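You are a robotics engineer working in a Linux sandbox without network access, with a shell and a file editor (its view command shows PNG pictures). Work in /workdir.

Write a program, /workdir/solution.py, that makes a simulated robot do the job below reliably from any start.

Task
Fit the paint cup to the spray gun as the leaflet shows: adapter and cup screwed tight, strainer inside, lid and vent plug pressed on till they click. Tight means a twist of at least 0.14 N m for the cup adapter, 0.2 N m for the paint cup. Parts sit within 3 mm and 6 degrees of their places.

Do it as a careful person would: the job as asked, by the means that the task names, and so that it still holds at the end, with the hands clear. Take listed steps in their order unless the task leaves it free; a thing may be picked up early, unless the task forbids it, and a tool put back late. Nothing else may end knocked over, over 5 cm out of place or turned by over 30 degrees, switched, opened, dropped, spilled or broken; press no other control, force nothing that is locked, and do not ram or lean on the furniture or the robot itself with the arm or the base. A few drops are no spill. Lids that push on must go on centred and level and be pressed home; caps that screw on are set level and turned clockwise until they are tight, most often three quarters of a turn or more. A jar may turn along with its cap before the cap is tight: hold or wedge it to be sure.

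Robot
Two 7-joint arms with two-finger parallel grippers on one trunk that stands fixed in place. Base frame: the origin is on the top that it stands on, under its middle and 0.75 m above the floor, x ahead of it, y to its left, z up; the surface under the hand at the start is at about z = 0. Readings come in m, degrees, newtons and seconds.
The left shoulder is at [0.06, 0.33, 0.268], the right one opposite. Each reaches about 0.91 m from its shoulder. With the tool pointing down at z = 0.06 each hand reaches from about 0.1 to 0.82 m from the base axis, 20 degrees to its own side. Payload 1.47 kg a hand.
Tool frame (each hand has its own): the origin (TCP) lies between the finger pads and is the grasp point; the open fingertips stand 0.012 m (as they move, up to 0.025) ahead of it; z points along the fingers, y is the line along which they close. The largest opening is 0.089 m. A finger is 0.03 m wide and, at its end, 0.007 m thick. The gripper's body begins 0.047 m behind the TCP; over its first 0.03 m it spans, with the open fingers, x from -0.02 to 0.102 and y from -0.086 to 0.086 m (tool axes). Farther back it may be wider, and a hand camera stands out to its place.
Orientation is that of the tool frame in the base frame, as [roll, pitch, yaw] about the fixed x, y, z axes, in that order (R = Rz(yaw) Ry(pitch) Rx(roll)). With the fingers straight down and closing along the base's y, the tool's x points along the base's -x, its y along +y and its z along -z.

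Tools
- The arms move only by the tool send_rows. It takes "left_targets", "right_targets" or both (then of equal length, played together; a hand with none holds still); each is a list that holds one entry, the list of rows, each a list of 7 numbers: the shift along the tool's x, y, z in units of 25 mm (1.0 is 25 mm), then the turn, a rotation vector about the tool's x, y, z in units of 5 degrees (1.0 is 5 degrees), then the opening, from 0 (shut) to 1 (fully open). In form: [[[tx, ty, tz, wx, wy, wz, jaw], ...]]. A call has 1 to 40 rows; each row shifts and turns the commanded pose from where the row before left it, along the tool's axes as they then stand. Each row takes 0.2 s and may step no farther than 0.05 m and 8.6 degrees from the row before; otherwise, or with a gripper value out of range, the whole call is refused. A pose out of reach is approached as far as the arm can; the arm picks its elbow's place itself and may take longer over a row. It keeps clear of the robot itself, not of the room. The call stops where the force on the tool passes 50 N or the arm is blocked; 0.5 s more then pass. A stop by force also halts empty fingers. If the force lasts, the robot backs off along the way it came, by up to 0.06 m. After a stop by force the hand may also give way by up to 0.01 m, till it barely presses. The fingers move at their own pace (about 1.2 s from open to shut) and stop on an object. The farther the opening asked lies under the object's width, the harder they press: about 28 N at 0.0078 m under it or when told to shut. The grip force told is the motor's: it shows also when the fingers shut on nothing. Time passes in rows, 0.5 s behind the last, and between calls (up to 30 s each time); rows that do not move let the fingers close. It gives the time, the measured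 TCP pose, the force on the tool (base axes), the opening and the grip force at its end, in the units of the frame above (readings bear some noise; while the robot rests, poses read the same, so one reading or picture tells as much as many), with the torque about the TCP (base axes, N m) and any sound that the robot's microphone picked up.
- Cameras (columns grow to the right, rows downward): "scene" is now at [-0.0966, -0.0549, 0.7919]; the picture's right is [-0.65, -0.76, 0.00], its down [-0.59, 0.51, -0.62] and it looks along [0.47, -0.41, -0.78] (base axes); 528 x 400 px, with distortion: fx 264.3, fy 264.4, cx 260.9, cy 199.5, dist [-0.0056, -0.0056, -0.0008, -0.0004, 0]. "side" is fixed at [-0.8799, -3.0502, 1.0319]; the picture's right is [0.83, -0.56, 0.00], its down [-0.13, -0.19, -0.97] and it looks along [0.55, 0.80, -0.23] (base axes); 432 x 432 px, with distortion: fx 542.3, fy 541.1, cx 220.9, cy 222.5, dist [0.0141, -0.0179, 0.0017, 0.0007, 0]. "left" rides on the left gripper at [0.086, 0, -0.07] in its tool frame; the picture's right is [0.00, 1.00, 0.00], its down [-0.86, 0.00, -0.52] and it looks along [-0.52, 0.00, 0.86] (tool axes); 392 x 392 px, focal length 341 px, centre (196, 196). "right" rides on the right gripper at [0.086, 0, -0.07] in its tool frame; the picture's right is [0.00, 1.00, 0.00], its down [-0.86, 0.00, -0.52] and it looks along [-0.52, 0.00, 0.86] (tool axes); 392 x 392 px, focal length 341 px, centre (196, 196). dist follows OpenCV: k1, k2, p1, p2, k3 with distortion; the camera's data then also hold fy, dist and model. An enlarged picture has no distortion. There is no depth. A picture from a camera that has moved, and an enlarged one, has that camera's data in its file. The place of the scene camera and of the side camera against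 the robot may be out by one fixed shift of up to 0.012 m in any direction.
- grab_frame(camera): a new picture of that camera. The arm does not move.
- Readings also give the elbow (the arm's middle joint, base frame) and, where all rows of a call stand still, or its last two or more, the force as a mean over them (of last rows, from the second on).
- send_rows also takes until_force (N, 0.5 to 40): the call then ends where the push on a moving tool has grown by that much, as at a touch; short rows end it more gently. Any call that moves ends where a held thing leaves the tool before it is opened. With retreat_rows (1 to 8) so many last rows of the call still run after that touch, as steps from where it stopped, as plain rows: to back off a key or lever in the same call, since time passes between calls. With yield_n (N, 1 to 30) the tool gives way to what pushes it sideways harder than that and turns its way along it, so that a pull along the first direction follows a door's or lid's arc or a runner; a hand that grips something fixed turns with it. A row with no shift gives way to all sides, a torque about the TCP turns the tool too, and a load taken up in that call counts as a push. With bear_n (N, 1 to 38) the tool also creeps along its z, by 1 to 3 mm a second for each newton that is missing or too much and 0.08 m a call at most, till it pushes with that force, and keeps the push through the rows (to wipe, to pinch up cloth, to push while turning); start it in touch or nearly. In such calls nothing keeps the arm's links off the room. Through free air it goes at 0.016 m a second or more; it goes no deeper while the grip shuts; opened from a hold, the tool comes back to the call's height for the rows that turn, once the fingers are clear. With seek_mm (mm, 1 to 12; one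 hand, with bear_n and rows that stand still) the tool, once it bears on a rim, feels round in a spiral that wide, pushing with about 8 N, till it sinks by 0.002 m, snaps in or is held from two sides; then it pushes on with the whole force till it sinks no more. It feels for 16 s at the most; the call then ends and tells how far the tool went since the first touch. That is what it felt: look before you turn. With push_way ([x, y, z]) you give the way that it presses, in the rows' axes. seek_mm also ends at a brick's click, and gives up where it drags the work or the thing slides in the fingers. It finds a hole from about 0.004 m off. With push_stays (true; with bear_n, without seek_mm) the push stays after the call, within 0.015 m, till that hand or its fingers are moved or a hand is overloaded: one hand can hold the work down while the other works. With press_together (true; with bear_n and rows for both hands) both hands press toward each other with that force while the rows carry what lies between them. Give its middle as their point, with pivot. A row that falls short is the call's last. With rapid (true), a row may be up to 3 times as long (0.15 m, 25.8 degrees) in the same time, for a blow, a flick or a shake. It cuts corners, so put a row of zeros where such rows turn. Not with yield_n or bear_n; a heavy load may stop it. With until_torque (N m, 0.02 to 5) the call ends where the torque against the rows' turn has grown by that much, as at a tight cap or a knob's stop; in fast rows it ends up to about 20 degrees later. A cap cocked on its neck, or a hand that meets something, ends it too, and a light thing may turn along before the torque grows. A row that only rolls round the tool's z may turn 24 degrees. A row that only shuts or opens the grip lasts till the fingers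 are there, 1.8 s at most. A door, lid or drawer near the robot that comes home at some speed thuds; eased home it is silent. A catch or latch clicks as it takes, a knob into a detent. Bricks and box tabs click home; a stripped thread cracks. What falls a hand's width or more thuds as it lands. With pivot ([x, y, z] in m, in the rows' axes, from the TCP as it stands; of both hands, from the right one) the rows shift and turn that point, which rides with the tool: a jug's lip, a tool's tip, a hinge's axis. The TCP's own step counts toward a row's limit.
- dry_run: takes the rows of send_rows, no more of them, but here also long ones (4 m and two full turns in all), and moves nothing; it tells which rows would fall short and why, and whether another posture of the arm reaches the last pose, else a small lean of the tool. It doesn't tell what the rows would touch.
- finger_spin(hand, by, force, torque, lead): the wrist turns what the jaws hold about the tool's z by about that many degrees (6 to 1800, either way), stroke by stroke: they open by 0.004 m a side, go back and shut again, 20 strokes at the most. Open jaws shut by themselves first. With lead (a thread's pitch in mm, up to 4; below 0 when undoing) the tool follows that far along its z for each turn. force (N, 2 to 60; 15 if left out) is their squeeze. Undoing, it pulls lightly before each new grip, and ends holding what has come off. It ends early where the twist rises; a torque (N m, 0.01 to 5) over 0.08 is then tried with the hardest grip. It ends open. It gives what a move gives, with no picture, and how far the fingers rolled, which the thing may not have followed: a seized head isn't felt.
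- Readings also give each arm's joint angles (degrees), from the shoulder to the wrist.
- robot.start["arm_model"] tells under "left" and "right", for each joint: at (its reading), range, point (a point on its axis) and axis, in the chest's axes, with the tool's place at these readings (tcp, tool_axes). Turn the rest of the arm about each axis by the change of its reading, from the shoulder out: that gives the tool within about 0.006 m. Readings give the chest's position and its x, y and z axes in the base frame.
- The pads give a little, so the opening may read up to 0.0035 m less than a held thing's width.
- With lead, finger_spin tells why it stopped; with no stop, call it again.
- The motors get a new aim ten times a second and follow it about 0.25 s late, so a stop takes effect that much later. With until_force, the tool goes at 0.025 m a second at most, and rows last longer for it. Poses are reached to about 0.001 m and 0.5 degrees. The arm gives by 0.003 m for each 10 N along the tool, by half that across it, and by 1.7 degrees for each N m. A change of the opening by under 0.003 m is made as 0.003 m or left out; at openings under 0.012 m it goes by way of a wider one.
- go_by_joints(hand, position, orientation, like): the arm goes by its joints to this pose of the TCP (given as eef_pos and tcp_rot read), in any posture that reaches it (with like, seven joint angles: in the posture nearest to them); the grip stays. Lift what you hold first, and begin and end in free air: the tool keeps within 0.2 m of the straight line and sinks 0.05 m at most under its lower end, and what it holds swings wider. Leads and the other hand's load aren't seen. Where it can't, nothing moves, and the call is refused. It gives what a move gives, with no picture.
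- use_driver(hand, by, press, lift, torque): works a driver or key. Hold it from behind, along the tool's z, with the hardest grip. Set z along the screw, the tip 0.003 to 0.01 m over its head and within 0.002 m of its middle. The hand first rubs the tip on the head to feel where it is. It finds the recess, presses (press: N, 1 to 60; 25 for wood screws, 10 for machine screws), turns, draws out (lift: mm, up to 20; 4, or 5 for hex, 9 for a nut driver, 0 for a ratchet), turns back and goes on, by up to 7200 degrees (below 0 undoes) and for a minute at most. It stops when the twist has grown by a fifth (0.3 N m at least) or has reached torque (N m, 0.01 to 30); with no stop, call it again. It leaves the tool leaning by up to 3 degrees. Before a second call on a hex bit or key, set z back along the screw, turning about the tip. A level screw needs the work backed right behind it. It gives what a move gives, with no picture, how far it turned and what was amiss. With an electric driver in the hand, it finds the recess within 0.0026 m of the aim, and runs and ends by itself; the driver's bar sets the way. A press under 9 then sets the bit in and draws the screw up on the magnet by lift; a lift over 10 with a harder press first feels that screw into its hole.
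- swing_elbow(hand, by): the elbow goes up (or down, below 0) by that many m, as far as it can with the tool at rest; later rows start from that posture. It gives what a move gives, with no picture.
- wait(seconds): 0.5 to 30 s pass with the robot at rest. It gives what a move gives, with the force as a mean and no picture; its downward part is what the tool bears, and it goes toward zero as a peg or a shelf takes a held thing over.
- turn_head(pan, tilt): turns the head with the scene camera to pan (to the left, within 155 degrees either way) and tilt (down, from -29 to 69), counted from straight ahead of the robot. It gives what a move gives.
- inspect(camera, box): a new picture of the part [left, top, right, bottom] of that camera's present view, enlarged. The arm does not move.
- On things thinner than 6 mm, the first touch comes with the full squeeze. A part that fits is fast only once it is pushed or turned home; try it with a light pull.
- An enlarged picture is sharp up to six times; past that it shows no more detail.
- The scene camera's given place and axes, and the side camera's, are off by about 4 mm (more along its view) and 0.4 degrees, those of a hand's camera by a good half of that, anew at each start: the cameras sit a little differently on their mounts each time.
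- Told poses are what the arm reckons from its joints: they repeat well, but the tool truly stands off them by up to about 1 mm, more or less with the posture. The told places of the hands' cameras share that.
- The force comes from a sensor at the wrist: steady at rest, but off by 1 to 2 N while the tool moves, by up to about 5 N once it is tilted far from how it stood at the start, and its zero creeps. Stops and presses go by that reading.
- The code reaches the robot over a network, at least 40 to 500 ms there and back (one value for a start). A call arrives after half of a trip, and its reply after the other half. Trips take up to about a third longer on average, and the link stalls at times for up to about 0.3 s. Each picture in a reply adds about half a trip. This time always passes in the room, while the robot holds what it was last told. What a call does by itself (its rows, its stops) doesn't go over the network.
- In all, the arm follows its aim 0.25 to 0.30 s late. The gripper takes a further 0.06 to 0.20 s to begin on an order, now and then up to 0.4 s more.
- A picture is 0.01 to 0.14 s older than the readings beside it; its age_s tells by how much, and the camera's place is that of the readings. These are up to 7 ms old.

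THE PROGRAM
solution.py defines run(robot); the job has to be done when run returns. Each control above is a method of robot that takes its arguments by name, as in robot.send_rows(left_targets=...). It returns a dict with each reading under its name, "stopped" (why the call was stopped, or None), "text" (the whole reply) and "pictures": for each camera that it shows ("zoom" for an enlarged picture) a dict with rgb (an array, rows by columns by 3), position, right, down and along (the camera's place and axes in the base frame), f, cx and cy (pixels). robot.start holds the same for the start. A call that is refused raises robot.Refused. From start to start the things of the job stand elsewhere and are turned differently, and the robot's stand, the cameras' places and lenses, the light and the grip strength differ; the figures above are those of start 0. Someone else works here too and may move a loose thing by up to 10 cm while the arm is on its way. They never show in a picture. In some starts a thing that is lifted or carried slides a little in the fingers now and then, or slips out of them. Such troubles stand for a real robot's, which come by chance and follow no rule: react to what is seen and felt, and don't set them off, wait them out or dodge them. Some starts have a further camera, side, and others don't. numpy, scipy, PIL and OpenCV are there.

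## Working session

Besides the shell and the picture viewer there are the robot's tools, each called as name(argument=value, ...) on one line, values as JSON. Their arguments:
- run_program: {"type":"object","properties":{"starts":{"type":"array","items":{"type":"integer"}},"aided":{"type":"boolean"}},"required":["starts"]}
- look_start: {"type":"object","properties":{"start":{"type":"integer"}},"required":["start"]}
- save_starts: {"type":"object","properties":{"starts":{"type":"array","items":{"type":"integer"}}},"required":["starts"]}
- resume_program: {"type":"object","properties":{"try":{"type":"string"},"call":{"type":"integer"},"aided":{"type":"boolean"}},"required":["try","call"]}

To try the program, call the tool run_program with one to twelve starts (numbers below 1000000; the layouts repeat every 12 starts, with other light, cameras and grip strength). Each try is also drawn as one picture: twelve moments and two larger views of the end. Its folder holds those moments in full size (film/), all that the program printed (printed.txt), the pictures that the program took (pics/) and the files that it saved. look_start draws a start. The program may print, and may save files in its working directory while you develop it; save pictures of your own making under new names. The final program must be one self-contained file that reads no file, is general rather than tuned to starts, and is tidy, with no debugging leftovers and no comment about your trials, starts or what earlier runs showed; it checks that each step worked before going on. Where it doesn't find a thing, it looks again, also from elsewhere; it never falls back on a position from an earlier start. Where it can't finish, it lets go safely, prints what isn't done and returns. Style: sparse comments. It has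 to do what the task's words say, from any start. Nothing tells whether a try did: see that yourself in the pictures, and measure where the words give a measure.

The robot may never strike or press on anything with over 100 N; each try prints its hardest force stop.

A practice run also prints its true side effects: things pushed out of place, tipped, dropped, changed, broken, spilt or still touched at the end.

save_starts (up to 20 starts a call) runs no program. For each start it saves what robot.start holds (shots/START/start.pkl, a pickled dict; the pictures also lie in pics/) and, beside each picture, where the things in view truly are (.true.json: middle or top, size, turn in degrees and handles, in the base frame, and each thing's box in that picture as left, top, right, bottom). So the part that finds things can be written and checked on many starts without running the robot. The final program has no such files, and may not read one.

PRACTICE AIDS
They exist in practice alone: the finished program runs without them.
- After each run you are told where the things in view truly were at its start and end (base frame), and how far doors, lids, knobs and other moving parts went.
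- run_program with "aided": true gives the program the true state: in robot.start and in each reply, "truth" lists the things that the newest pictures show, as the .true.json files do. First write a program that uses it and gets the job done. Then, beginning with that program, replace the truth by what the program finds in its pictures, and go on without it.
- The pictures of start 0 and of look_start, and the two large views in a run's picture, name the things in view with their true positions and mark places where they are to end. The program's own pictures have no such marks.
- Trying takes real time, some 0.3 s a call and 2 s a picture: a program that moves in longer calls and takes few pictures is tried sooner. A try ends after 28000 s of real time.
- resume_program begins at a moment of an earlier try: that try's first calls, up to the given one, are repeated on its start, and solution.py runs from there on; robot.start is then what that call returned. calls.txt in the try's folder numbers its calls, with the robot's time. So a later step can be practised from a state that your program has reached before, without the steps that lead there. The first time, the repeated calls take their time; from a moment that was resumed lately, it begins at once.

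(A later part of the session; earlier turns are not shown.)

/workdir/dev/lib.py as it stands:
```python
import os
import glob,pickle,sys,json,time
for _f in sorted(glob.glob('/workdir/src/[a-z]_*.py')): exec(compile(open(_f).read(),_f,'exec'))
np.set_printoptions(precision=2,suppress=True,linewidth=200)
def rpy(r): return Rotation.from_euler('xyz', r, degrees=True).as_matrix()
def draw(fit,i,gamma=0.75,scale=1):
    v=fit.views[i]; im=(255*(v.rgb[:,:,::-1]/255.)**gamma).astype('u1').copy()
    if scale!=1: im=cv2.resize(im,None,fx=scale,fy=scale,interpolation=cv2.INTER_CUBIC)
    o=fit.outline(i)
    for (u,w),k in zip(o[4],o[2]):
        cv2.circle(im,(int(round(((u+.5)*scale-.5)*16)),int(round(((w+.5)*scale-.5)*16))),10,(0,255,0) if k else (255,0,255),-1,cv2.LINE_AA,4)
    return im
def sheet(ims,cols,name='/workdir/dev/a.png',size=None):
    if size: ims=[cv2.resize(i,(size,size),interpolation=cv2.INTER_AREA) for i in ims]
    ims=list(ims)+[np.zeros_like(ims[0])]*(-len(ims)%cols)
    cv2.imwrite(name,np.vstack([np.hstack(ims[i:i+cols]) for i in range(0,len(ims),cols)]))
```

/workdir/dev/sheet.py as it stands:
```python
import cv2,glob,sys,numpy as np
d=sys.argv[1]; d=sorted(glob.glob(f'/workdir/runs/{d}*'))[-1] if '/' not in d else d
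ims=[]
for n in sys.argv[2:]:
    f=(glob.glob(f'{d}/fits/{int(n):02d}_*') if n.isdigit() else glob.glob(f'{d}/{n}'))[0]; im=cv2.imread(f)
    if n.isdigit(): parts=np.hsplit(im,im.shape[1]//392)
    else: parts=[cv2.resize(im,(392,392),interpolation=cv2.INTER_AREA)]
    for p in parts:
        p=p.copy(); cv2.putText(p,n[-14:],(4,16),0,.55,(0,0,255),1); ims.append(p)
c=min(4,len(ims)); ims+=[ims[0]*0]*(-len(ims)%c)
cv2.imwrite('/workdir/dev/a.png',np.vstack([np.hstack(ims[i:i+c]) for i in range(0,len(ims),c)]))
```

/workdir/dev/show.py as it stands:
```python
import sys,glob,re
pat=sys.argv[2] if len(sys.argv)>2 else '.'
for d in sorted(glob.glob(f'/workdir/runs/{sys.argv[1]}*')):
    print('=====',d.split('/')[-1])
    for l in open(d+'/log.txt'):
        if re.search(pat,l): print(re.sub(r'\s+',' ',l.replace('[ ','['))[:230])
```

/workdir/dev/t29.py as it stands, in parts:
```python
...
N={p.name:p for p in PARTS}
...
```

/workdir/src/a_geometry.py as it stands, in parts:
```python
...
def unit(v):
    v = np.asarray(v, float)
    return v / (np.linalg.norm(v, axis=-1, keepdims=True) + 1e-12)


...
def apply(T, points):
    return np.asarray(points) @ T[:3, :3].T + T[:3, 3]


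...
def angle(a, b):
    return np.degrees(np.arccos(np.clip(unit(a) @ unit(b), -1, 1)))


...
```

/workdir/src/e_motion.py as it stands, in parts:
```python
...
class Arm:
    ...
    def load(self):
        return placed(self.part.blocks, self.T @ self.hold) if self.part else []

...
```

```bash
cd /workdir && cat dev/t29.py dev/geo.py; python dev/show.py 020 'sight_load|slid' | cut -c1-200 | head -150
```

```text
exec(open('/workdir/dev/lib.py').read())
import re
N={p.name:p for p in PARTS}
def mkview(v):
    w=View(v[0],v[1],v[2]); w.front=cv2.resize(v[3].astype('f4'),(392,392),interpolation=cv2.INTER_NEAREST); return w
if __name__=='__main__':
  for f in sorted(glob.glob(f'runs/{sys.argv[1]}/data/id*.pkl')):
    name,vs,spot,sup=pickle.load(open(f,'rb'))
    if name[-4:].strip() not in sys.argv[2]: continue
    n=int(f.split('id')[-1][:-4]); old=re.search(rf'fit {n} id_\w+ share ([\d.]+).*\n.*centre \[(.*?)\] tilt ([\d.]+)',open(os.path.dirname(f)+'/../log.txt').read())
    views=[mkview(v) for v in vs]; t=time.time(); fit=identify(N[name],views,spot,[Block(T,h) for T,h in sup]); c=apply(fit.T,N[name].shape.middle)*1000
    dev=np.linalg.norm(c-np.array(old.group(2).split(),float))
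    if abs(fit.share-float(old.group(1)))>.04 or dev>1.5 or fit.share<.55: print(f.split('/')[1][4:],n,name[-4:],old.group(1),'->',round(fit.share,2),c.round(),'tilt',old.group(3),round(angle(fit.T[:3,2],Z)),'col',round(colouring(N[name],fit.T,views),2),f'{time.time()-t:.1f}s')
exec(open('/workdir/dev/lib.py').read())
CAM=pose([0.086,0,-0.07],Rotation.from_matrix(np.array([[0,1,0],[-0.8558,0,-0.5173],[-0.5173,0,0.8558]]).T).as_matrix())
def tw(x): x=np.array(x); return pose(x[:3]*MM,Rotation.from_rotvec(np.radians(x[3:6])).as_matrix())
mount=tw([1.68,1.38,2.35,-0.02,0.11,-0.1])
o7=pickle.load(open('runs/007_start0/out.pkl','rb')); o3=pickle.load(open('runs/003_start0/out.pkl','rb'))
V=lambda x:View(dict(x[1],position=x[1]['position']-np.array([0.9,1.0,0.35])*MM),mount,(-0.04,-0.03))
def fitprof(prof,p,views,T,spread,blur0=3*MM,slack=0.7*MM,sig=2):
    p=np.array(p,float); p0=p.copy()
    f=Fit(Turned(prof(p)),views,T,spread,slack=slack).refine(blur0,0.5*MM)
    for blur in np.geomspace(1.0*MM,0.15*MM,14):
        m=f.model=Turned(prof(p)); f.step(blur); Js=[];es=[];ws=[]
        D=[]
        for k in range(len(p)):
            q=p.copy(); q[k]+=1; m2=np.array([c[:2] for c in prof(q)])*MM; D.append(m2-np.c_[m.z,m.r])
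        for i,v in enumerate(views):
            P,N,K,_,uv,fl,sc,stx=f.outline(i); w=max(blur*sc.mean(),1.2); reach=int(2.5*w+1)
            s,raw=v.edges(uv,fl,K,reach); st=np.arange(-reach,reach+1)
            pk=(raw[:,1:-1]>=raw[:,:-2])&(raw[:,1:-1]>=raw[:,2:])
            b=(pk*(s*np.exp(-.5*(st/w)**2))[:,1:-1]).argmax(1)+1; e=np.arange(len(b)); l,t,r=(raw[e,b+j] for j in(-1,0,1))
            off=st[b]+np.clip(.5*(r-l)/(2*t-l-r+1e-6),-1,1)
            L=apply(inverse(f.T),P); Nl=N@f.T[:3,:3]; zr=np.c_[L[:,2],np.hypot(L[:,0],L[:,1])]; rad=unit(L*[1,1,0])
            A=np.c_[m.z,m.r]; d=A[1:]-A[:-1]; u=np.clip(((zr[:,None]-A[:-1])*d).sum(2)/((d*d).sum(1)+1e-15),0,1)
            j=np.linalg.norm(zr[:,None]-A[:-1]-u[...,None]*d,axis=2).argmin(1); u=u[e,j][:,None]
            J=np.zeros((len(e),len(p)+len(f.moved)))
            for k in range(len(p)):
                dd=D[k][j]*(1-u)+D[k][j+1]*u; J[:,k]=(dd[:,0]*Nl[:,2]+dd[:,1]*(rad*Nl).sum(1))*stx
            n=len(p); J[:,n:n+3]=N*stx[:,None]; J[:,n+3:n+6]=np.cross(P-apply(f.T,m.middle),N)*stx[:,None]; J[:,n+6+2*i:n+8+2*i]=fl*sc[:,None]
            Js.append(J); es.append(off); ws.append(s[e,b]*pk[e,b-1]/((.5*w)**2+off**2))
        J,e,w=map(np.concatenate,(Js,es,ws)); pr=np.r_[np.ones(len(p))/sig**2,f.prior]
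        p+=np.linalg.solve((J.T*w)@J+np.diag(pr),(J.T*w)@e-pr*np.r_[p-p0,f.moved])[:len(p)]
    f.judge(); print('p',p,'pos',f.T[:3,3]*1000,'axis',f.T[:3,2],'share',np.array(f.shares),'shift',f.moved[6:]*1000)
    return f
S=np.array([5*MM]*3+[10]*3); S0=np.array([5*MM]*3+[.01]*3)
if __name__=='__main__':
    ims=[]
    inl=lambda p:[(-p[3],p[0],GREY),(-.4,p[0],GREY),(0,p[0]-.4,GREY),(0,p[1],GREY),(p[2]-p[1],p[2],GREY),(-9,p[2],GREY),(-9,0,GREY)]
    f=fitprof(inl,[9.7,7.3,6.2,9],[V(x) for x in o7[:5]+[o3[1],o3[6]]],pose([0.2715,-0.267,0.169]),S0,5*MM,1.5*MM); ims+=[draw(f,i) for i in (0,3,6)]
    for x in o7[:5]:
        g=Fit(f.model,[V(x)],f.T,S0).refine(2*MM); print(g.T[:3,3]*1000)
    ad=lambda p:[(0,0,GREY),(0,p[0],GREY),(p[1],p[0],BLUE),(p[1],12.4,BLUE),(p[2],12.4,BLUE),(p[2],p[3],GREY),(33,p[3],GREY),(33,p[4],GREY),(25,p[4],BLUE),(25,0,BLUE)]
    f=fitprof(ad,[5.5,8,24,8,5.5],[V(x) for x in (o7[11],o7[14],o3[0],o3[3])],pose([0.1755,-0.206,0.0205],turn(Y,90)),S); ims+=[draw(f,i) for i in (0,1,3)]
    st=lambda p:[(0,0,GREY),(0,p[0],GREY),(p[1],p[0],YELLOW),(p[1],p[5],YELLOW),(p[2],p[5],YELLOW),(p[2],p[3],YELLOW),(p[4],p[3],YELLOW),(p[4],0,YELLOW)]
    f=fitprof(st,[4.8,19,20.5,5.6,33,7],[V(x) for x in (o7[17],o3[2])],pose([0.34,-0.196,0.0]),S0); ims+=[draw(f,i) for i in (0,1)]
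    pl=lambda p:[(p[0],0,RED),(p[0],p[1],RED),(p[2],p[1],RED),(19,p[3],RED),(19,0,RED)]
    f=fitprof(pl,[7,7.4,17.5,6.3],[V(x) for x in (o7[12],o7[15],o3[4])],pose([0.176,-0.248,0.01]),S0); ims+=[draw(f,i) for i in (1,)]
    ld=lambda p:[(0,0,DARK),(0,30.5,DARK),(p[0],30.5,DARK),(p[0],p[1],DARK),(15,p[1],DARK),(15,p[2],DARK),(15-p[2]+p[3],p[3],DARK),(10,p[3],DARK),(10,0,DARK)]
    f=fitprof(ld,[11,7.5,4.3,3.3],[V(x) for x in (o7[5],o7[8])],pose([0.211,-0.429,0.008]),S0); ims+=[draw(f,i) for i in (1,)]
    cp=lambda p:[(0,0,GREY),(0,11,GREY),(12,11,GREY),(p[0],28,GREY),(84,28,GREY),(84,p[1],GREY),(p[0],p[1],GREY),(14,8,GREY),(14,0,GREY)]
    f=fitprof(cp,[28,26.5],[V(x) for x in (o7[6],o7[9],o3[7])],pose([0.289,-0.428,0.008]),S0); ims+=[draw(f,i) for i in (1,2)]
    sheet(ims,4)
===== 020_start0
[121 181s] fit 7 sight_load share 0.69 [0.69] [175.27 -200.13 80.17] z[1. 0.07 -0.02] moved [-0.1 0.21 -0.82] [0. -0.35 -0.04] 
[131 205s] fit 8 sight_load share 0.65 [0.65] [271.77 -276.15 231.53] z[-0.02 -0.02 1. ] moved [-2.25 0.34 -0.23] [-0. -1.74 0.02] 
[135 211s] fit 10 sight_load share 0.66 [0.66] [271.62 -277.18 194.3 ] z[0. 0.01 1. ] moved [-0.12 -0.01 0.12] [0. 2.1 0.03] 
[141 220s] fit 11 sight_load share 0.65 [0.65] [270.14 -278.47 182.36] z[0.01 0. 1. ] moved [-0.21 -0.12 -0.01] [-0. 0.19 -0.05] 
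[181 374s] fit 15 sight_load share 0.70 [0.7] [339.63 -195.3 77.02] z[-0.01 -0.01 1. ] moved [-0.31 -0.38 1.14] [0.2 0.57 -0. ] 
[187 384s] fit 16 sight_load share 0.74 [0.74] [270.53 -277.89 252.58] z[0.01 -0. 1. ] moved [0.41 -0.02 -0.27] [0.08 0.34 -0. ] 
[191 388s] fit 18 sight_load share 0.74 [0.74] [270.36 -278.15 237.1 ] z[0.01 -0. 1. ] moved [0.08 0.01 -0.13] [0.1 -0.02 -0. ] 
[197 394s] fit 19 sight_load share 0.74 [0.74] [271.01 -277.44 206.86] z[0. -0.01 1. ] moved [0.2 -0.1 0.15] [0.06 0.77 -0. ] 
[243 452s] fit 23 sight_load share 0.81 [0.81] [289.29 -428.47 97.83] z[-0. 0. 1.] moved [0.12 0.05 0.15] [-0.29 0.04 0. ] 
[248 459s] fit 24 sight_load share 0.92 [0.92] [269.74 -277.82 267.22] z[0. 0. 1.] moved [0.26 0.35 0.21] [-0.03 0.06 0. ] 
[252 463s] fit 26 sight_load share 0.91 [0.91] [252.86 -268.05 235.22] z[-0. 0. 1.] moved [-0. 0.02 0. ] [-0.02 -0.01 0. ] 
[258 469s] fit 27 sight_load share 0.92 [0.92] [271.04 -277.64 221.55] z[0. 0. 1.] moved [0.11 -0.04 0.06] [-0.02 0.01 0. ] 
[352 674s] fit 33 sight_load share 0.87 [0.87] [229.92 -411.7 87.29] z[-0. 0. 1.] moved [-0.46 0.08 0.6 ] [0.05 0.02 0.01] 
[368 699s] fit 34 sight_load share 0.83 [0.83] [271.24 -278.98 327.94] z[-0. -0. 1.] moved [-0.04 0.17 0.13] [0.11 -0.31 0.03] 
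[372 703s] fit 36 sight_load share 0.85 [0.85] [326.07 -263.81 310.73] z[-0.01 -0. 1. ] moved [-0.1 0.01 0.08] [0.08 -0.1 0.02] 
[377 710s] fit 37 sight_load share 0.86 [0.86] [271.42 -278.04 281.96] z[-0.01 -0. 1. ] moved [-0.13 -0.02 -0.09] [0.05 -0.03 0.01] 
[423 784s] fit 41 sight_load share 0.76 [0.76] [175.75 -249.26 98.85] z[-0. 0.01 1. ] moved [-0.76 0.3 0.34] [0.14 0.53 0.04] 
 if self.sight_load(arm) > 4 * MM: 
 File "solution.py", line 1511, in sight_load 
===== 020_start1
[99 144s] fit 7 sight_load share 0.70 [0.7] [256.13 -97.89 72.3 ] z[0.78 -0.63 -0.04] moved [0.97 0.14 0.06] [0.02 -1.38 0.08] 
[109 165s] fit 8 sight_load share 0.61 [0.61] [299.57 -263.79 230.49] z[0.02 0.06 1. ] moved [-2.9 -0.29 -0.37] [-0.03 3.66 -0.09] 
[113 171s] fit 10 sight_load share 0.60 [0.6] [299.68 -263.87 228.52] z[0.02 0.06 1. ] moved [-0.06 -0.02 0.08] [0.01 0.04 0.03] 
[117 178s] fit 11 sight_load share 0.59 [0.59] [299.55 -263.33 182.31] z[0. -0.01 1. ] moved [0.07 -0.09 -0.23] [-0.01 -0.24 -0.02] 
[168 338s] fit 15 sight_load share 0.73 [0.73] [206.34 -208.59 53.13] z[0. -0.01 1. ] moved [-0.83 -0.12 1.43] [0.19 -0.25 0. ] 
[174 347s] fit 16 sight_load share 0.81 [0.81] [300.49 -262.08 250.95] z[0. 0.01 1. ] moved [-0.33 -0.26 0.37] [0.29 0.44 0. ] 
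[178 351s] fit 18 sight_load share 0.83 [0.83] [300.73 -262.62 234.94] z[0. 0.01 1. ] moved [-0.27 -0.07 0.31] [0.13 0.16 -0. ] 
[182 354s] fit 19 sight_load share 0.84 [0.84] [298.9 -263.86 207.06] z[0.01 0.01 1. ] moved [0.05 -0. 0.19] [0.03 0.83 -0. ] 
[223 396s] fit 23 sight_load share 0.76 [0.76] [317.9 -412.39 68.07] z[0. 0. 1.] moved [-0.02 -0.05 0.57] [-0.23 -0.17 -0. ] 
[228 402s] fit 24 sight_load share 0.88 [0.88] [299.75 -263.67 266.89] z[0. 0. 1.] moved [0.15 0.05 0.28] [-0.12 0.22 0. ] 
[232 406s] fit 26 sight_load share 0.87 [0.87] [282.46 -273.12 235.09] z[0. 0. 1.] moved [-0. 0.02 -0.01] [-0.04 -0.01 0. ] 
[238 412s] fit 27 sight_load share 0.85 [0.85] [300.13 -263.93 221.24] z[0. 0. 1.] moved [-0.06 -0.12 0.16] [-0.04 -0.04 0. ] 
[282 559s] fit 31 sight_load share 0.85 [0.85] [180.31 -443.27 64.5 ] z[-0.11 -0.17 0.98] moved [0.24 0.02 0.26] [0.04 0.18 0.01] 
[292 574s] fit 32 sight_load share 0.71 [0.71] [300.05 -262.57 329.78] z[-0.03 0.06 1. ] moved [-1.33 -0.1 -1.46] [0. 3.98 0. ] 
[296 577s] fit 34 sight_load share 0.83 [0.83] [314.3 -207.81 312.91] z[-0.04 0.08 1. ] moved [-0.27 -0.06 -0.29] [-0.1 1.35 -0.02] 
[302 585s] fit 35 sight_load share 0.83 [0.83] [300.28 -263.85 281.86] z[-0.03 0.06 1. ] moved [-0.27 0.08 0.86] [-0.13 3.61 -0.01] 
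[306 589s] fit 36 sight_load share 0.83 [0.83] [300.06 -263.51 282.04] z[-0. 0.01 1. ] moved [0.08 0.05 -0.01] [-0.08 0.17 -0.01] 
[364 659s] fit 40 sight_load share 0.77 [0.77] [224.7 -293.47 205.82] z[-0.73 -0.68 0. ] moved [-0.64 0.15 -0.76] [0. 0.27 0.05] 
[402 702s] fit 43 sight_load share 0.73 [0.73] [232.15 -405.86 75.58] z[0.5 -0.86 -0. ] moved [-0.64 0.19 0.2 ] [0. -0.09 0.06] 
[419 722s] fit 44 sight_load share 0.77 [0.77] [301.37 -263.44 335.38] z[0. -0.01 1. ] moved [-0.35 0.06 -1.41] [0. 0.57 0.01] 
[475 798s] fit 46 sight_load share 0.76 [0.76] [301.97 -260.59 336.37] z[-0. 0. 1.] moved [0.13 -0.19 -0.34] [-0. 0.23 -0.05] 
[479 802s] fit 48 sight_load share 0.76 [0.76] [301.52 -259.99 302.33] z[-0. 0. 1.] moved [0.26 -0.01 -0.29] [-0. -0.2 -0.02] 
[483 805s] fit 49 sight_load share 0.79 [0.79] [302.32 -258.86 288.11] z[0. 0.01 1. ] moved [0.03 -0.01 -0.04] [-0. 0. -0.04] 
===== 020_start10
[157 237s] fit 6 sight_load share 0.69 [0.69] [ 21.95 -133.06 90.97] z[0.02 -0.01 -1. ] moved [0.85 0.22 -1.05] [-0. -0.89 0. ] 
[205 318s] fit 9 sight_load share 0.70 [0.7] [ 78.34 -158.81 118.98] z[1. -0.02 -0. ] moved [0.48 0.17 0.65] [0.09 0.64 0.31] 
[215 336s] fit 10 sight_load share 0.61 [0.61] [179.5 -45.99 233.2 ] z[0. 0.02 1. ] moved [-0.19 0.3 0.4 ] [0.04 1.3 0.14] 
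[219 339s] fit 12 sight_load share 0.61 [0.61] [179.65 -46.02 231.36] z[0. 0.02 1. ] moved [-0.03 -0.02 0.03] [0.03 -0.02 0.09] 
[225 347s] fit 13 sight_load share 0.62 [0.62] [179.71 -45.46 181.62] z[-0. -0. 1.] moved [0.08 -0.03 -0.07] [0.02 -0.19 0.06] 
[309 527s] fit 18 sight_load share 0.86 [0.86] [83.67 84.63 63.08] z[0. 0.99 0.12] moved [-0.64 0.19 0.38] [0.01 -0.45 -0.33] 
[319 542s] fit 19 sight_load share 0.86 [0.86] [179.18 -44.95 250.35] z[0. -0. 1.] moved [-1.5 0.06 -0.37] [-0. 0.22 0.06] 
[324 546s] fit 21 sight_load share 0.78 [0.78] [193.12 -115.96 219.26] z[0.01 -0. 1. ] moved [0.18 -0.03 -0.09] [-0. 0.23 0.04] 
[330 553s] fit 22 sight_load share 0.87 [0.87] [179.6 -44.17 205.89] z[-0. 0. 1.] moved [-0.37 -0.01 0.12] [-0. -0.62 0.04] 
[371 595s] fit 26 sight_load share 0.70 [0.7] [215.85 -306.09 152.33] z[0.99 -0.1 0. ] moved [1.04 -0.21 1.16] [-0.05 0.08 -0.09] 
[380 609s] fit 27 sight_load share 0.77 [0.77] [180.41 -44.95 266.81] z[0. -0. 1.] moved [-0.57 -0.34 0.13] [-0.06 -0.24 -0.11] 
[385 614s] fit 29 sight_load share 0.79 [0.79] [110.76 59.97 234.4 ] z[0. 0. 1.] moved [0.02 0.02 0.15] [-0.02 0.18 -0.04] 
[389 625s] fit 30 sight_load share 0.78 [0.78] [181.09 -45.51 221.33] z[-0.01 -0. 1. ] moved [0.07 -0.07 -0.3 ] [0.03 -0.27 0.06] 
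[475 807s] fit 36 sight_load share 0.84 [0.84] [ 83.53 -212.37 62.86] z[-0.03 -0.21 0.98] moved [0.82 0.15 -0.22] [0.03 0.7 -0.03] 
[483 819s] fit 37 sight_load share 0.64 [0.64] [179.86 -43.96 324.84] z[0.01 -0.01 1. ] moved [2.09 -0.01 2.02] [0.06 0.53 -0.06] 
[487 822s] fit 39 sight_load share 0.64 [0.64] [179.79 -43.88 327.88] z[0.01 -0.01 1. ] moved [0.01 0.03 0.07] [0.07 0.09 -0.08] 
[493 829s] fit 40 sight_load share 0.66 [0.66] [179.63 -43.71 281.86] z[0. -0. 1.] moved [0.36 -0.07 -0.17] [0.09 0.07 -0.09] 
[502 840s] fit 41 sight_load share 0.65 [0.65] [180.12 -44.26 281.99] z[-0. 0.01 1. ] moved [0.43 -0.07 -0.61] [0.07 0.11 -0.07] 
[801 1222s] fit 58 sight_load share 0.73 [0.73] [ 96.34 -141.79 74.59] z[-0.87 0.49 -0.01] moved [-1.57 0.12 0.44] [-0. -0.42 0.04] 
[808 1231s] fit 59 sight_load share 0.81 [0.81] [182.69 -44.41 336.66] z[0.02 -0.02 1. ] moved [0.48 -0.34 0.3 ] [-0. 1.27 -0.04] 
[812 1235s] fit 61 sight_load share 0.82 [0.82] [183.03 -44.88 302.63] z[0.01 -0.01 1. ] moved [0.47 -0.02 -0.55] [0. -0.53 0.01] 
[816 1238s] fit 62 sight_load share 0.82 [0.82] [182.93 -44.72 287.84] z[-0. -0. 1.] moved [0.09 0.07 -0.21] [0. 0.02 0.02] 
===== 020_start11
===== 020_start2
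[91 146s] fit 7 sight_load share 0.70 [0.7] [314.09 -188. 98.44] z[0.97 0.23 0.01] moved [0.25 -0.15 0.02] [-0.04 -0.28 -0.06] 
[97 161s] fit 8 sight_load share 0.64 [0.64] [308.39 -284.92 233.02] z[0. 0. 1.] moved [-0.62 0.4 0.18] [0.11 0.09 0.19] 
[101 168s] fit 10 sight_load share 0.65 [0.65] [294.22 -298.68 211.16] z[0. 0.01 1. ] moved [0.04 -0.02 -0.01] [0.06 0.05 0.1 ] 
[107 178s] fit 11 sight_load share 0.65 [0.65] [307.08 -284.66 181.85] z[-0. -0. 1.] moved [0.07 -0.12 0.09] [0.01 -0.12 0.02] 
[149 359s] fit 15 sight_load share 0.73 [0.73] [224.17 -146.86 59.91] z[-0. -0.01 1. ] moved [0.48 0.13 -0.87] [-0.19 -0.21 0. ] 
[154 369s] fit 16 sight_load share 0.87 [0.87] [307.3 -283.12 251.02] z[0.01 -0.01 1. ] moved [-0.59 -0.33 0.78] [0.06 -0.7 0. ] 
[158 375s] fit 18 sight_load share 0.87 [0.87] [307.37 -283.02 235.19] z[0.01 -0.01 1. ] moved [-0.1 -0.03 0.13] [0.02 0.06 0. ] 
[162 380s] fit 19 sight_load share 0.87 [0.87] [308.3 -284.71 206.88] z[-0.01 0. 1. ] moved [0.07 0.1 -0.29] [0.07 0.17 0. ] 
[198 425s] fit 23 sight_load share 0.82 [0.82] [336.13 -432.1 68.13] z[-0. 0. 1.] moved [0.81 -0. 0.54] [0.11 -0.22 0. ] 
[202 431s] fit 24 sight_load share 0.76 [0.76] [308.33 -284.69 266.17] z[-0. -0. 1.] moved [-0.06 0.01 0.16] [-0.01 0.05 -0. ] 
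[206 437s] fit 26 sight_load share 0.77 [0.77] [323.05 -298.37 235.27] z[-0. -0. 1.] moved [-0.01 0.01 0. ] [-0.01 -0. -0. ] 
[212 444s] fit 27 sight_load share 0.79 [0.79] [307.94 -284.98 220.73] z[0. -0.01 1. ] moved [0.02 -0.03 -0.06] [0.04 0.07 0. ] 
[264 596s] fit 31 sight_load share 0.85 [0.85] [197.59 -407.18 67.73] z[-0.01 0.01 1. ] moved [-0.59 0.04 0.75] [-0.25 -1.15 -0.01] 
[291 631s] fit 32 sight_load share 0.84 [0.84] [308.54 -284.75 327.74] z[-0. 0. 1.] moved [-0.49 0.44 -0.13] [-0.13 0.29 -0. ] 
[295 636s] fit 34 sight_load share 0.85 [0.85] [308.39 -323.52 311.61] z[-0. 0. 1.] moved [-0.23 0.05 0.23] [-0.06 -0.23 -0. ] 
[301 644s] fit 35 sight_load share 0.86 [0.86] [307.99 -283.55 282.48] z[-0. 0. 1.] moved [0.08 0. 0.03] [-0.03 0.18 -0. ] 
[311 657s] fit 36 sight_load share 0.84 [0.84] [307.74 -284.23 282.04] z[0.01 0.09 1. ] moved [1.02 0.04 -0.9 ] [0.28 -5.37 0.03] 
[314 660s] fit 37 sight_load share 0.84 [0.84] [308.21 -283.13 282.27] z[0. -0. 1.] moved [0.09 -0. -0.13] [0.21 0.19 0.02] 
===== 020_start3
[90 127s] fit 7 sight_load share 0.71 [0.71] [330.35 -218.63 130.7 ] z[0.9 0.44 -0.06] moved [0.49 -0.02 0.62] [-0. -2.16 0.06] 
[103 153s] fit 8 sight_load share 0.62 [0.62] [364.15 -299.17 232.88] z[-0. -0. 1.] moved [0.26 -0.27 0.03] [-0. -0.06 0.03] 
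[107 159s] fit 10 sight_load share 0.64 [0.64] [369.25 -280.34 210.84] z[-0. -0. 1.] moved [-0.16 -0.01 0.17] [-0. -0.09 0.09] 
[111 165s] fit 11 sight_load share 0.65 [0.65] [364.33 -298.23 182.31] z[0. 0. 1.] moved [0.42 -0.01 -0.26] [-0. -0.04 0.02] 
[159 322s] fit 15 sight_load share 0.73 [0.73] [216.75 -215.04 67.1 ] z[0.01 -0. 1. ] moved [-0.51 0.04 1.4 ] [0.05 0.3 -0. ] 
[168 338s] fit 16 sight_load share 0.66 [0.66] [364.15 -297.42 252.43] z[0. -0.01 1. ] moved [0.54 0.24 -0.24] [0.08 0.37 -0. ] 
[172 343s] fit 18 sight_load share 0.66 [0.66] [364.13 -297.08 236.57] z[0. -0.01 1. ] moved [0.32 0.07 -0.44] [0.1 -0. -0. ] 
[178 349s] fit 19 sight_load share 0.71 [0.71] [363.27 -297.11 206.17] z[0.01 -0.01 1. ] moved [-0.01 0.05 0.22] [0.05 0.82 -0. ] 
[212 388s] fit 23 sight_load share 0.76 [0.76] [324.75 -418.49 67.75] z[-0. 0. 1.] moved [-0.46 -0.16 -0.42] [0.24 -0.39 0. ] 
[218 399s] fit 24 sight_load share 0.84 [0.84] [363.39 -297. 266.95] z[0. 0.01 1. ] moved [-0.09 -0. -0. ] [0.08 0.44 0. ] 
[222 403s] fit 26 sight_load share 0.83 [0.83] [363.43 -276.78 235.25] z[0. 0.01 1. ] moved [-0.01 -0.01 -0. ] [0.02 -0.01 0. ] 
[228 409s] fit 27 sight_load share 0.84 [0.84] [363.74 -298.26 221.34] z[0.01 -0. 1. ] moved [0.04 -0.07 -0.09] [-0.06 0.11 -0. ] 
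[275 559s] fit 31 sight_load share 0.87 [0.87] [190.67 -391.55 64.24] z[-0.24 0.01 0.97] moved [0.22 -0.09 0.58] [0.06 0.69 0.06] 
[291 586s] fit 32 sight_load share 0.86 [0.86] [363.95 -296.46 327.99] z[-0. -0. 1.] moved [-0.65 0.1 -0.69] [0.07 0.02 0.07] 
[296 592s] fit 34 sight_load share 0.82 [0.82] [368.69 -224.82 296.49] z[-0.01 0. 1. ] moved [0.17 0.06 -0.11] [0.03 0.25 0.03] 
[301 600s] fit 35 sight_load share 0.86 [0.86] [364.24 -297.5 281.9 ] z[0. -0. 1.] moved [-0.11 0.11 0.13] [0.04 -0.15 0.04] 
[339 646s] fit 39 sight_load share 0.71 [0.71] [301.97 -177.64 75.5 ] z[-0.99 -0.1 -0. ] moved [-0.37 -0.1 0.52] [-0. 0.23 -0.03] 
[349 662s] fit 40 sight_load share 0.75 [0.75] [364.9 -297.27 335.22] z[0. 0.02 1. ] moved [-0.41 -0.05 -0.4 ] [-0. 0.97 -0.02] 
[353 666s] fit 42 sight_load share 0.75 [0.75] [365.21 -297.09 302.22] z[0. 0.01 1. ] moved [0.4 0.01 -0.45] [0. -0.3 0.02] 
[357 670s] fit 43 sight_load share 0.82 [0.82] [364.62 -298.23 288.31] z[-0.01 0. 1. ] moved [-0.04 -0. 0.27] [-0. -0.01 -0.01] 
===== 020_start4
[98 148s] fit 7 sight_load share 0.71 [0.71] [292.69 -183.06 91.53] z[-0.6 0.8 -0.03] moved [0.12 0.09 -0.68] [0. -1.31 -0.04] 
[107 165s] fit 8 sight_load share 0.61 [0.61] [335.22 -273.47 232.54] z[0. 0.01 1. ] moved [-0.26 0.12 -0.39] [-0. 0.36 0.03] 
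[112 172s] fit 10 sight_load share 0.62 [0.62] [360.53 -179.53 194.47] z[0. 0.03 1. ] moved [-1.48 -0.13 1.87] [0. 1.02 0.08] 
[118 183s] fit 11 sight_load share 0.61 [0.61] [332.73 -274.43 181.97] z[-0. 0.01 1. ] moved [0.14 -0.04 -0.02] [0. 0.17 0.13] 
[174 346s] fit 15 sight_load share 0.77 [0.77] [223.77 -233.87 76.82] z[0. -0.01 1. ] moved [-0.39 0.09 0.82] [-0.24 0.09 -0. ] 
[186 366s] fit 16 sight_load share 0.73 [0.73] [334.44 -273.26 251.25] z[-0.01 -0.01 1. ] moved [1.23 -0.3 0.16] [0.13 0.56 -0. ] 
[190 372s] fit 18 sight_load share 0.73 [0.73] [334.91 -273.02 236.45] z[-0. -0.01 1. ] moved [0.55 -0.01 -0.7 ] [0.05 -0.29 -0. ] 
[196 378s] fit 19 sight_load share 0.73 [0.73] [333.92 -274.1 207.53] z[-0.01 0. 1. ] moved [0.13 0. -0.18] [-0.05 0.21 0. ] 
[262 454s] fit 25 sight_load share 0.82 [0.82] [272.85 -408.46 93. ] z[0.14 -0.99 0.01] moved [-0.95 -0.13 0.66] [-0.15 2.24 -0.24] 
[270 467s] fit 26 sight_load share 0.84 [0.84] [335.16 -274.48 267.13] z[-0. 0. 1.] moved [0.05 0.01 0.08] [-0.03 -0.24 -0.05] 
[275 473s] fit 28 sight_load share 0.81 [0.81] [421.25 -324.48 234.87] z[-0. 0. 1.] moved [0.02 -0. -0.02] [-0.01 -0.04 -0.02] 
[281 483s] fit 29 sight_load share 0.84 [0.84] [334.25 -273.96 220.86] z[-0. 0. 1.] moved [-0.16 -0.1 -0.19] [0. -0.06 0. ] 
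[330 655s] fit 33 sight_load share 0.83 [0.83] [185.83 -383.84 68.2 ] z[0. -0. 1.] moved [0.22 -0.26 0.14] [0.13 0.01 -0.04] 
[341 672s] fit 34 sight_load share 0.76 [0.76] [335.23 -274.32 327.82] z[-0. 0. 1.] moved [-0.03 -0.24 -0.09] [0.17 0.07 -0.04] 
[345 677s] fit 36 sight_load share 0.78 [0.78] [329.86 -255.28 331.31] z[-0.01 -0. 1. ] moved [-0.02 -0.03 0.01] [0.07 -0.02 -0.02] 
[349 683s] fit 37 sight_load share 0.80 [0.8] [334.67 -274.07 282.33] z[-0. 0. 1.] moved [0.06 0.1 -0.13] [0.09 0.17 -0.02] 
[410 760s] fit 41 sight_load share 0.70 [0.7] [181.74 -299.94 67.95] z[-0.97 0.24 0.04] moved [-0.48 0.49 0.59] [-0. -0.53 0.02] 
===== 020_start5
[201 277s] fit 11 sight_load share 0.63 [0.63] [248.97 -83.49 72.3 ] z[-0.94 -0.33 -0.03] moved [0.65 0.35 -0.52] [0.07 1.07 0.23] 
[209 296s] fit 12 sight_load share 0.65 [0.65] [334.27 -285.39 232.96] z[0.02 -0.03 1. ] moved [-0.27 -0.22 0.03] [0.02 1.86 0.05] 
[213 301s] fit 14 sight_load share 0.65 [0.65] [334.2 -285.36 230.82] z[0.02 -0.03 1. ] moved [-0.02 -0.01 0.05] [0.02 0.06 0.05] 
[218 310s] fit 15 sight_load share 0.62 [0.62] [335.03 -284.8 182.29] z[-0.01 0. 1. ] moved [-0.13 0.04 -0.3 ] [0.02 -0.53 0.07] 
[283 496s] fit 19 sight_load share 0.68 [0.68] [220.1 -270.15 91.32] z[0.01 -0.01 1. ] moved [-0.82 -0.77 0.06] [-0.06 -0.1 -0.02] 
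[288 503s] fit 20 sight_load share 0.80 [0.8] [335.01 -284.41 252.25] z[-0. 0. 1.] moved [0.07 -0.33 0.08] [0.1 0.07 0.03] 
[292 507s] fit 22 sight_load share 0.81 [0.81] [334.67 -265.32 220.99] z[-0. 0.01 1. ] moved [-0.09 -0.11 0.14] [0.17 0.25 0.04] 
[298 513s] fit 23 sight_load share 0.86 [0.86] [333.49 -286.35 206.62] z[-0.01 0.02 1. ] moved [-0.07 -0.05 0.36] [0.11 0.92 0.03] 
[309 523s] fit 24 sight_load share 0.86 [0.86] [334.23 -286.22 207.44] z[-0. 0. 1.] moved [0.06 0.1 -0.07] [-0.03 -0.17 -0.01] 
[608 840s] fit 41 sight_load share 0.74 [0.74] [329.27 -575.18 85.35] z[-1. -0.03 0. ] moved [-0.02 -0.16 0.22] [-0.11 0.15 -0.19] 
[616 851s] fit 42 sight_load share 0.73 [0.73] [334.37 -285.51 267.48] z[-0. -0. 1.] moved [-0.19 -0.78 -0.24] [-0.09 -0.07 -0.16] 
[621 857s] fit 44 sight_load share 0.76 [0.76] [390.89 -172.56 234.85] z[-0. 0. 1.] moved [0. -0.06 -0.03] [0.05 -0.04 0.08] 
[627 865s] fit 45 sight_load share 0.75 [0.75] [334.43 -286.97 220.83] z[-0. 0. 1.] moved [-0.03 0.02 -0.03] [0.04 0.1 0.08] 
[674 1001s] fit 49 sight_load share 0.86 [0.86] [149.57 -448.25 58.16] z[-0.09 -0.16 0.98] moved [-0.38 -0.1 0.54] [0.02 0.29 0.02] 
[684 1016s] fit 50 sight_load share 0.83 [0.83] [333.56 -284.39 328.31] z[-0. 0. 1.] moved [-0.05 -0.01 0.09] [0.02 -0.16 0.02] 
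[688 1019s] fit 52 sight_load share 0.78 [0.78] [354.06 -319.01 296.14] z[-0. 0. 1.] moved [-0.06 -0.01 0.04] [0.01 -0. 0.01] 
[692 1024s] fit 53 sight_load share 0.83 [0.83] [334.21 -283.65 282.49] z[0. -0. 1.] moved [0.16 -0.15 -0.17] [0.03 -0.16 0.03] 
[834 1191s] fit 61 sight_load share 0.69 [0.69] [199.14 -237.22 69.93] z[0.87 -0.5 -0.04] moved [-0.48 -0.19 0.78] [-0. 1.91 -0.1 ] 
[847 1212s] fit 62 sight_load share 0.72 [0.72] [334.16 -284.48 335.8 ] z[0.01 0.01 1. ] moved [0.02 -0.14 0.26] [-0. 0.75 -0.04] 
[856 1223s] fit 64 sight_load share 0.72 [0.72] [334.37 -285.68 335.58] z[0. 0.02 1. ] moved [0.12 -0.02 0.03] [-0. 0.41 -0.01] 
[860 1228s] fit 65 sight_load share 0.88 [0.88] [333.52 -284.56 287.63] z[0. 0.01 1. ] moved [-0.06 0.06 -0.13] [-0. 0.16 -0. ] 
[868 1236s] fit 66 sight_load share 0.56 [0.56] [334.24 -283.88 287.94] z[0. 0. 1.] moved [0.37 0.21 0.47] [-0. 0.35 -0.01] 
===== 020_start7
```

```bash
cd /workdir && cat dev/lib.py | head -30; cat > dev/t30.py <<'EOF'
exec(open('/workdir/dev/t29.py').read().split("if __name__")[0])
import collections
res=collections.defaultdict(list)
for f in sorted(glob.glob('runs/020*/data/f*.pkl')):
    d=pickle.load(open(f,'rb'))
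    if not d['name'] or d['name'] not in d['truth'] or len(d['views'])>1: continue
    p=N[d['name']]; c=apply(d['fit'],p.shape.middle); t=np.array(d['truth'][d['name']]['centre']); eye=d['views'][0][1][:3,3]
    u=unit(t-eye); e=(c-t)*1000
    if np.linalg.norm(e)>15: continue
    res[d['name'],d['tag']].append((e@u,np.linalg.norm(e-u*(e@u)),np.linalg.norm(t-eye)*1000))
for k,v in sorted(res.items()):
    v=np.array(v); print(k,len(v),'along med',np.median(v[:,0]).round(2),'sd',v[:,0].std().round(2),'across',np.median(v[:,1]).round(2),'dist',np.median(v[:,2]).round())
print(d['truth'][d['name']])
EOF
python dev/t30.py
```

```text
import os
import glob,pickle,sys,json,time
for _f in sorted(glob.glob('/workdir/src/[a-z]_*.py')): exec(compile(open(_f).read(),_f,'exec'))
np.set_printoptions(precision=2,suppress=True,linewidth=200)
def rpy(r): return Rotation.from_euler('xyz', r, degrees=True).as_matrix()
def draw(fit,i,gamma=0.75,scale=1):
    v=fit.views[i]; im=(255*(v.rgb[:,:,::-1]/255.)**gamma).astype('u1').copy()
    if scale!=1: im=cv2.resize(im,None,fx=scale,fy=scale,interpolation=cv2.INTER_CUBIC)
    o=fit.outline(i)
    for (u,w),k in zip(o[4],o[2]):
        cv2.circle(im,(int(round(((u+.5)*scale-.5)*16)),int(round(((w+.5)*scale-.5)*16))),10,(0,255,0) if k else (255,0,255),-1,cv2.LINE_AA,4)
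    return im
def sheet(ims,cols,name='/workdir/dev/a.png',size=None):
    if size: ims=[cv2.resize(i,(size,size),interpolation=cv2.INTER_AREA) for i in ims]
    ims=list(ims)+[np.zeros_like(ims[0])]*(-len(ims)%cols)
    cv2.imwrite(name,np.vstack([np.hstack(ims[i:i+cols]) for i in range(0,len(ims),cols)]))
('cup adapter', 'check_on_gun') 16 along med 0.02 sd 0.3 across 0.5 dist 184.0
('cup adapter', 'pick') 17 along med 0.68 sd 0.57 across 0.8 dist 157.0
('cup adapter', 'sight_load') 48 along med -0.18 sd 3.29 across 0.5 dist 125.0
('cup lid', 'check_on_gun') 17 along med 0.15 sd 0.7 across 0.63 dist 193.0
('cup lid', 'pick') 9 along med -0.13 sd 0.38 across 0.73 dist 160.0
('cup lid', 'sight_load') 36 along med -0.05 sd 1.17 across 0.51 dist 126.0
('paint cup', 'check_on_gun') 16 along med -0.22 sd 0.34 across 0.42 dist 195.0
('paint cup', 'pick') 9 along med -0.02 sd 0.5 across 0.52 dist 158.0
('paint cup', 'sight_load') 32 along med -0.5 sd 0.28 across 0.69 dist 122.0
('paint strainer', 'check_on_gun') 16 along med 0.35 sd 0.3 across 0.74 dist 200.0
('paint strainer', 'pick') 8 along med -0.24 sd 0.72 across 0.63 dist 171.0
('paint strainer', 'sight_load') 33 along med -0.0 sd 0.94 across 0.6 dist 136.0
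('vent plug', 'check_on_gun') 10 along med -0.23 sd 0.25 across 0.62 dist 194.0
('vent plug', 'pick') 14 along med 0.01 sd 0.6 across 0.66 dist 168.0
('vent plug', 'sight_load') 25 along med 0.16 sd 0.52 across 0.42 dist 135.0
{'name': 'vent plug', 'centre': [0.201, 0.003, 0.285], 'size': [0.015, 0.015, 0.019], 'yaw': 68.0, 'tilt': 0, 'foot_top_z': [0.275, 0.294]}
```

```bash
cd /workdir && cat > dev/t30.py <<'EOF'
exec(open('/workdir/dev/t29.py').read().split("if __name__")[0])
import collections
for f in sorted(glob.glob('runs/020*/data/f*.pkl')):
    d=pickle.load(open(f,'rb'))
    if not d['name'] or d['name'] not in d['truth'] or len(d['views'])>1 or d['tag']!='sight_load': continue
    p=N[d['name']]; c=apply(d['fit'],p.shape.middle); t=np.array(d['truth'][d['name']]['centre']); eye=d['views'][0][1][:3,3]
    u=unit(t-eye); e=(c-t)*1000; e0=(apply(d['T'],p.shape.middle)-t)*1000
    if abs(e@u)>1.2 or np.linalg.norm(e)>1.8: print(f[9:],d['name'],'along %.1f (prior %.1f) across %.1f'%(e@u,e0@u,np.linalg.norm(e-u*(e@u))),'err',e, 'lean',round(angle(d['fit'][:3,2],-d['axes'][:,2])))
EOF
python dev/t30.py; python dev/show.py 020_start8 'sight_load|slid|touch|TROUBLE|centre' | head -50
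```

```text
start10/data/f18.pkl paint strainer along 1.9 (prior 1.2) across 0.8 err [-0.28 -0.74 -1.93] lean 91
start10/data/f37.pkl cup lid along 3.2 (prior 3.2) across 3.6 err [ 0.91 -3.03 -3.67] lean 46
start10/data/f39.pkl cup lid along 3.1 (prior 3.1) across 3.6 err [ 0.85 -2.95 -3.62] lean 46
start10/data/f40.pkl cup lid along 2.9 (prior 3.2) across 3.6 err [ 0.65 -2.74 -3.64] lean 46
start10/data/f41.pkl cup lid along 2.4 (prior 3.2) across 3.6 err [ 1.12 -2.21 -3.51] lean 47
start2/data/f10.pkl cup adapter along -1.5 (prior -1.5) across 0.1 err [0.27 0.41 1.46] lean 60
start2/data/f31.pkl cup lid along 1.4 (prior 0.4) across 0.5 err [ 0.55 -1.11 -0.77] lean 1
start4/data/f07.pkl cup adapter along -1.3 (prior -0.7) across 0.5 err [-0.12  0.94  0.96] lean 91
start4/data/f11.pkl cup adapter along 1.4 (prior 1.5) across 0.5 err [-0.28 -1.3  -0.73] lean 90
start4/data/f18.pkl paint strainer along -2.5 (prior -1.6) across 0.6 err [0.89 0.89 2.2 ] lean 0
start4/data/f19.pkl paint strainer along -3.0 (prior -2.8) across 0.1 err [1.79 0.92 2.28] lean 0
start4/data/f33.pkl cup lid along -1.4 (prior -1.3) across 0.3 err [ 0.84 -0.86  0.7 ] lean 15
start4/data/f37.pkl cup lid along -1.4 (prior -1.3) across 0.4 err [ 0.66 -1.04  0.83] lean 15
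start8/data/f13.pkl cup adapter along 8.3 (prior 9.4) across 0.6 err [ 4.33 -3.7  -6.14] lean 95
start8/data/f14.pkl cup adapter along 7.6 (prior 8.0) across 0.4 err [ 3.78 -3.86 -5.32] lean 95
start8/data/f16.pkl cup adapter along 7.8 (prior 9.2) across 0.4 err [ 3.89 -3.99 -5.5 ] lean 95
start8/data/f18.pkl cup adapter along 7.3 (prior 7.5) across 0.2 err [ 3.65 -3.91 -4.99] lean 95
start8/data/f20.pkl cup adapter along 7.9 (prior 8.5) across 0.1 err [ 4.06 -4.1  -5.34] lean 95
start8/data/f21.pkl cup adapter along 8.1 (prior 8.4) across 0.5 err [ 4.6  -4.16 -5.3 ] lean 95
start8/data/f26.pkl cup adapter along 8.4 (prior 8.9) across 0.8 err [ 3.64 -3.78 -6.55] lean 95
start8/data/f27.pkl cup adapter along 8.0 (prior 8.1) across 0.4 err [ 4.29 -4.01 -5.47] lean 95
start8/data/f29.pkl cup adapter along 8.2 (prior 9.0) across 0.4 err [ 4.42 -4.04 -5.59] lean 95
===== 020_start8
[41 54s] colour [0.77] spot [293.94 127.32 18.4 ] centre [296.4 126.54 10.95] tilt 89.5 1.3s 
[47 64s] colour [0.99] spot [181.44 97.32 11.5 ] centre [180.62 96.97 23.84] tilt 0.1 0.7s 
[57 77s] colour [0.95] spot [171.44 -250.18 34. ] centre [184.75 -245.75 29.7 ] tilt 90.3 1.2s 
[70 99s] colour [1.] spot [113.94 -170.18 14. ] centre [114.44 -170.83 15.09] tilt 0.1 1.2s 
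[82 118s] colour [0.97] spot [126.44 -32.68 13.5 ] centre [124.08 -32.58 13.87] tilt 87.5 0.6s 
[91 129s] centre [296.02 126.51 11.87] tilt 90.6 truth [296. 127. 13.] 90 
[101 141s] fit 7 sight_load share 0.71 [0.71] [292.06 110.3 72.91] z[0.2 0.98 -0.03] moved [0.68 -0.12 -0.58] [0. -0.96 -0.17] 
[101 141s] centre [295.4 126.25 72.45] tilt 91.6 truth [295. 126. 73.] 90 
[110 160s] fit 8 sight_load share 0.52 [0.52] [200.76 3.46 233.93] z[-0.01 0.01 1. ] moved [0.19 0.14 -0.03] [0. 0.86 -0.06] 
[110 160s] centre [200.66 3.59 250.23] tilt 0.6 truth [200. 4. 250.] 1 
[111 162s] fit 9 slid share 0.54 [0.54] [204.66 -0.16 227.22] z[0.01 -0.01 1. ] moved [-6.62 -0.03 5.63] [-0. -0.7 0.05] 
[115 168s] fit 11 sight_load share 0.53 [0.53] [186.37 18.02 231.54] z[-0.01 0.02 1. ] moved [0.24 0.03 -0.23] [0. 0.13 -0.05] 
[115 168s] centre [186.14 18.3 247.84] tilt 1.3 truth [186. 18. 247.] 2 
[116 169s] fit 12 slid share 0.61 [0.61] [190.31 14.14 223.97] z[0.03 -0.03 1. ] moved [-7.51 0.01 6.2 ] [-0. -3.71 0.02] 
[117 171s] fit 13 sight_load share 0.51 [0.51] [189.64 15.04 224.6 ] z[0.04 -0.05 1. ] moved [0.63 -0.11 -0.82] [-0.02 -1. 0.18] 
[117 171s] centre [190.33 14.3 240.86] tilt 3.6 truth [186. 18. 247.] 2 
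[120 175s] fit 14 sight_load share 0.47 [0.47] [200.75 4.17 233.38] z[0. -0. 1.] moved [0.34 0.08 -0.21] [-0. 0. 0.04] 
[120 175s] centre [200.78 4.14 249.68] tilt 0.2 truth [197. 8. 255.] 5 
[121 177s] fit 15 slid share 0.55 [0.55] [201.72 3.14 232.42] z[-0. 0.01 1. ] moved [-0.72 0.11 0.97] [0. 0.52 -0.03] 
[122 178s] fit 16 sight_load share 0.49 [0.49] [200.83 4.06 233.2 ] z[0. -0. 1.] moved [0.87 -0.02 -1.02] [-0. -0.63 0.03] 
[122 178s] centre [200.89 4.01 249.5 ] tilt 0.3 truth [197. 8. 255.] 5 
[126 184s] fit 18 sight_load share 0.51 [0.51] [200.67 4.1 196.71] z[-0. -0. 1.] moved [0.14 -0.05 -0.11] [-0.01 0.08 0.1 ] 
[126 184s] centre [200.65 4.09 213.01] tilt 0.1 truth [197. 8. 218.] 6 
[127 186s] fit 19 slid share 0.59 [0.59] [201.25 3.49 195.92] z[0. -0. 1.] moved [-0.73 -0.05 0.7 ] [-0. -0.09 0.03] 
[128 188s] fit 20 sight_load share 0.52 [0.52] [201.09 3.96 196.36] z[-0. -0. 1.] moved [0.48 -0.15 -0.43] [-0.02 0.1 0.23] 
[128 188s] centre [201.06 3.9 212.66] tilt 0.2 truth [197. 8. 218.] 6 
[133 194s] fit 21 sight_load share 0.51 [0.51] [200.64 3.82 182.4 ] z[-0. 0. 1.] moved [0.18 0.03 -0.16] [-0.02 0.04 0.21] 
[133 194s] centre [200.6 3.84 198.7 ] tilt 0.2 truth [196. 8. 204.] 6 
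[134 196s] fit 22 slid share 0.59 [0.59] [198.01 6.24 188. ] z[-0.06 0.06 1. ] moved [6.16 0.16 -4.58] [-0. 4.92 0.02] 
[135 198s] fit 23 sight_load share 0.52 [0.52] [197.05 7.18 188.93] z[-0.06 0.06 1. ] moved [1.05 0. -1.17] [0. -0.25 -0.08] 
[135 198s] centre [196.14 8.19 205.17] tilt 4.8 truth [196. 8. 204.] 6 
[140 203s] fit 24 sight_load share 0.55 [0.55] [200.17 3.25 182.27] z[0.01 0. 1. ] moved [0.17 0.04 -0.35] [0. -0.18 -0.08] 
[140 203s] centre [200.34 3.31 198.57] tilt 0.6 truth [201. 3. 198.] 1 
[141 205s] fit 25 slid share 0.61 [0.61] [203.86 -0.28 174.82] z[0.06 -0.05 1. ] moved [-7.39 -0.08 5.89] [-0.01 -4.42 0.09] 
[142 206s] fit 26 sight_load share 0.52 [0.52] [203.7 0.11 175.21] z[0.06 -0.05 1. ] moved [0.39 -0.08 -0.37] [-0.02 -0.05 0.27] 
[142 206s] centre [204.64 -0.78 191.45] tilt 4.6 truth [201. 3. 198.] 1 
[147 213s] fit 27 sight_load share 0.52 [0.52] [200.24 3.16 182.23] z[0. -0.01 1. ] moved [0.08 -0.12 -0.04] [-0.02 0.08 0.19] 
[147 213s] centre [200.29 2.99 198.53] tilt 0.6 truth [196. 7. 204.] 5 
[148 215s] fit 28 slid share 0.57 [0.57] [200.65 2.73 181.5 ] z[0.01 -0.01 1. ] moved [-0.7 -0.14 0.6 ] [-0.01 -0.33 0.08] 
[149 217s] fit 29 sight_load share 0.52 [0.52] [200.37 3.17 182.11] z[0. -0.01 1. ] moved [0.66 -0.05 -0.54] [-0.02 0.29 0.21] 
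[149 217s] centre [200.42 2.96 198.41] tilt 0.8 truth [196. 7. 204.] 5 
[153 223s] touch {} load [-0.28 0.11 -5.1 ] F [1. -0.1 0.6] M [-0.22 -0.19 -0.09] 
[165 237s] centre [201.36 4.76 189.29] tilt 0.8 truth [288. 9. 15.] 117 
[165 237s] check_on_gun TROUBLE the cup adapter does not sit right 
[165 237s] fasten TROUBLE the cup adapter does not sit right 
[184 262s] centre [200.86 4.8 184.6 ] tilt 3.5 truth [288. 9. 15.] 117 
[184 262s] centre [200.08 5.48 189.45] tilt 5.6 truth [288. 9. 15.] 117 
[184 262s] centre [200.38 3.6 191.33] tilt 1.5 truth [288. 9. 15.] 117 
[192 274s] colour [0.79] spot [286.26 7.01 18.4 ] centre [287.97 8.48 11.62] tilt 117.2 1.3s Exception ignored on flushing sys.stdout:
BrokenPipeError: [Errno 32] Broken pipe
```

```bash
cd /workdir && python dev/sheet.py 020_start8 7 8 9 12 13 24 && python - <<'EOF'
import cv2
a=cv2.imread('/workdir/dev/a.png'); print(a.shape)
EOF
python dev/sheet.py 020_start10 36 37 41 && cp dev/a.png dev/b.png && python dev/sheet.py 020_start8 7 8 9 12 13 24
```

```text
(784, 1568, 3)
```

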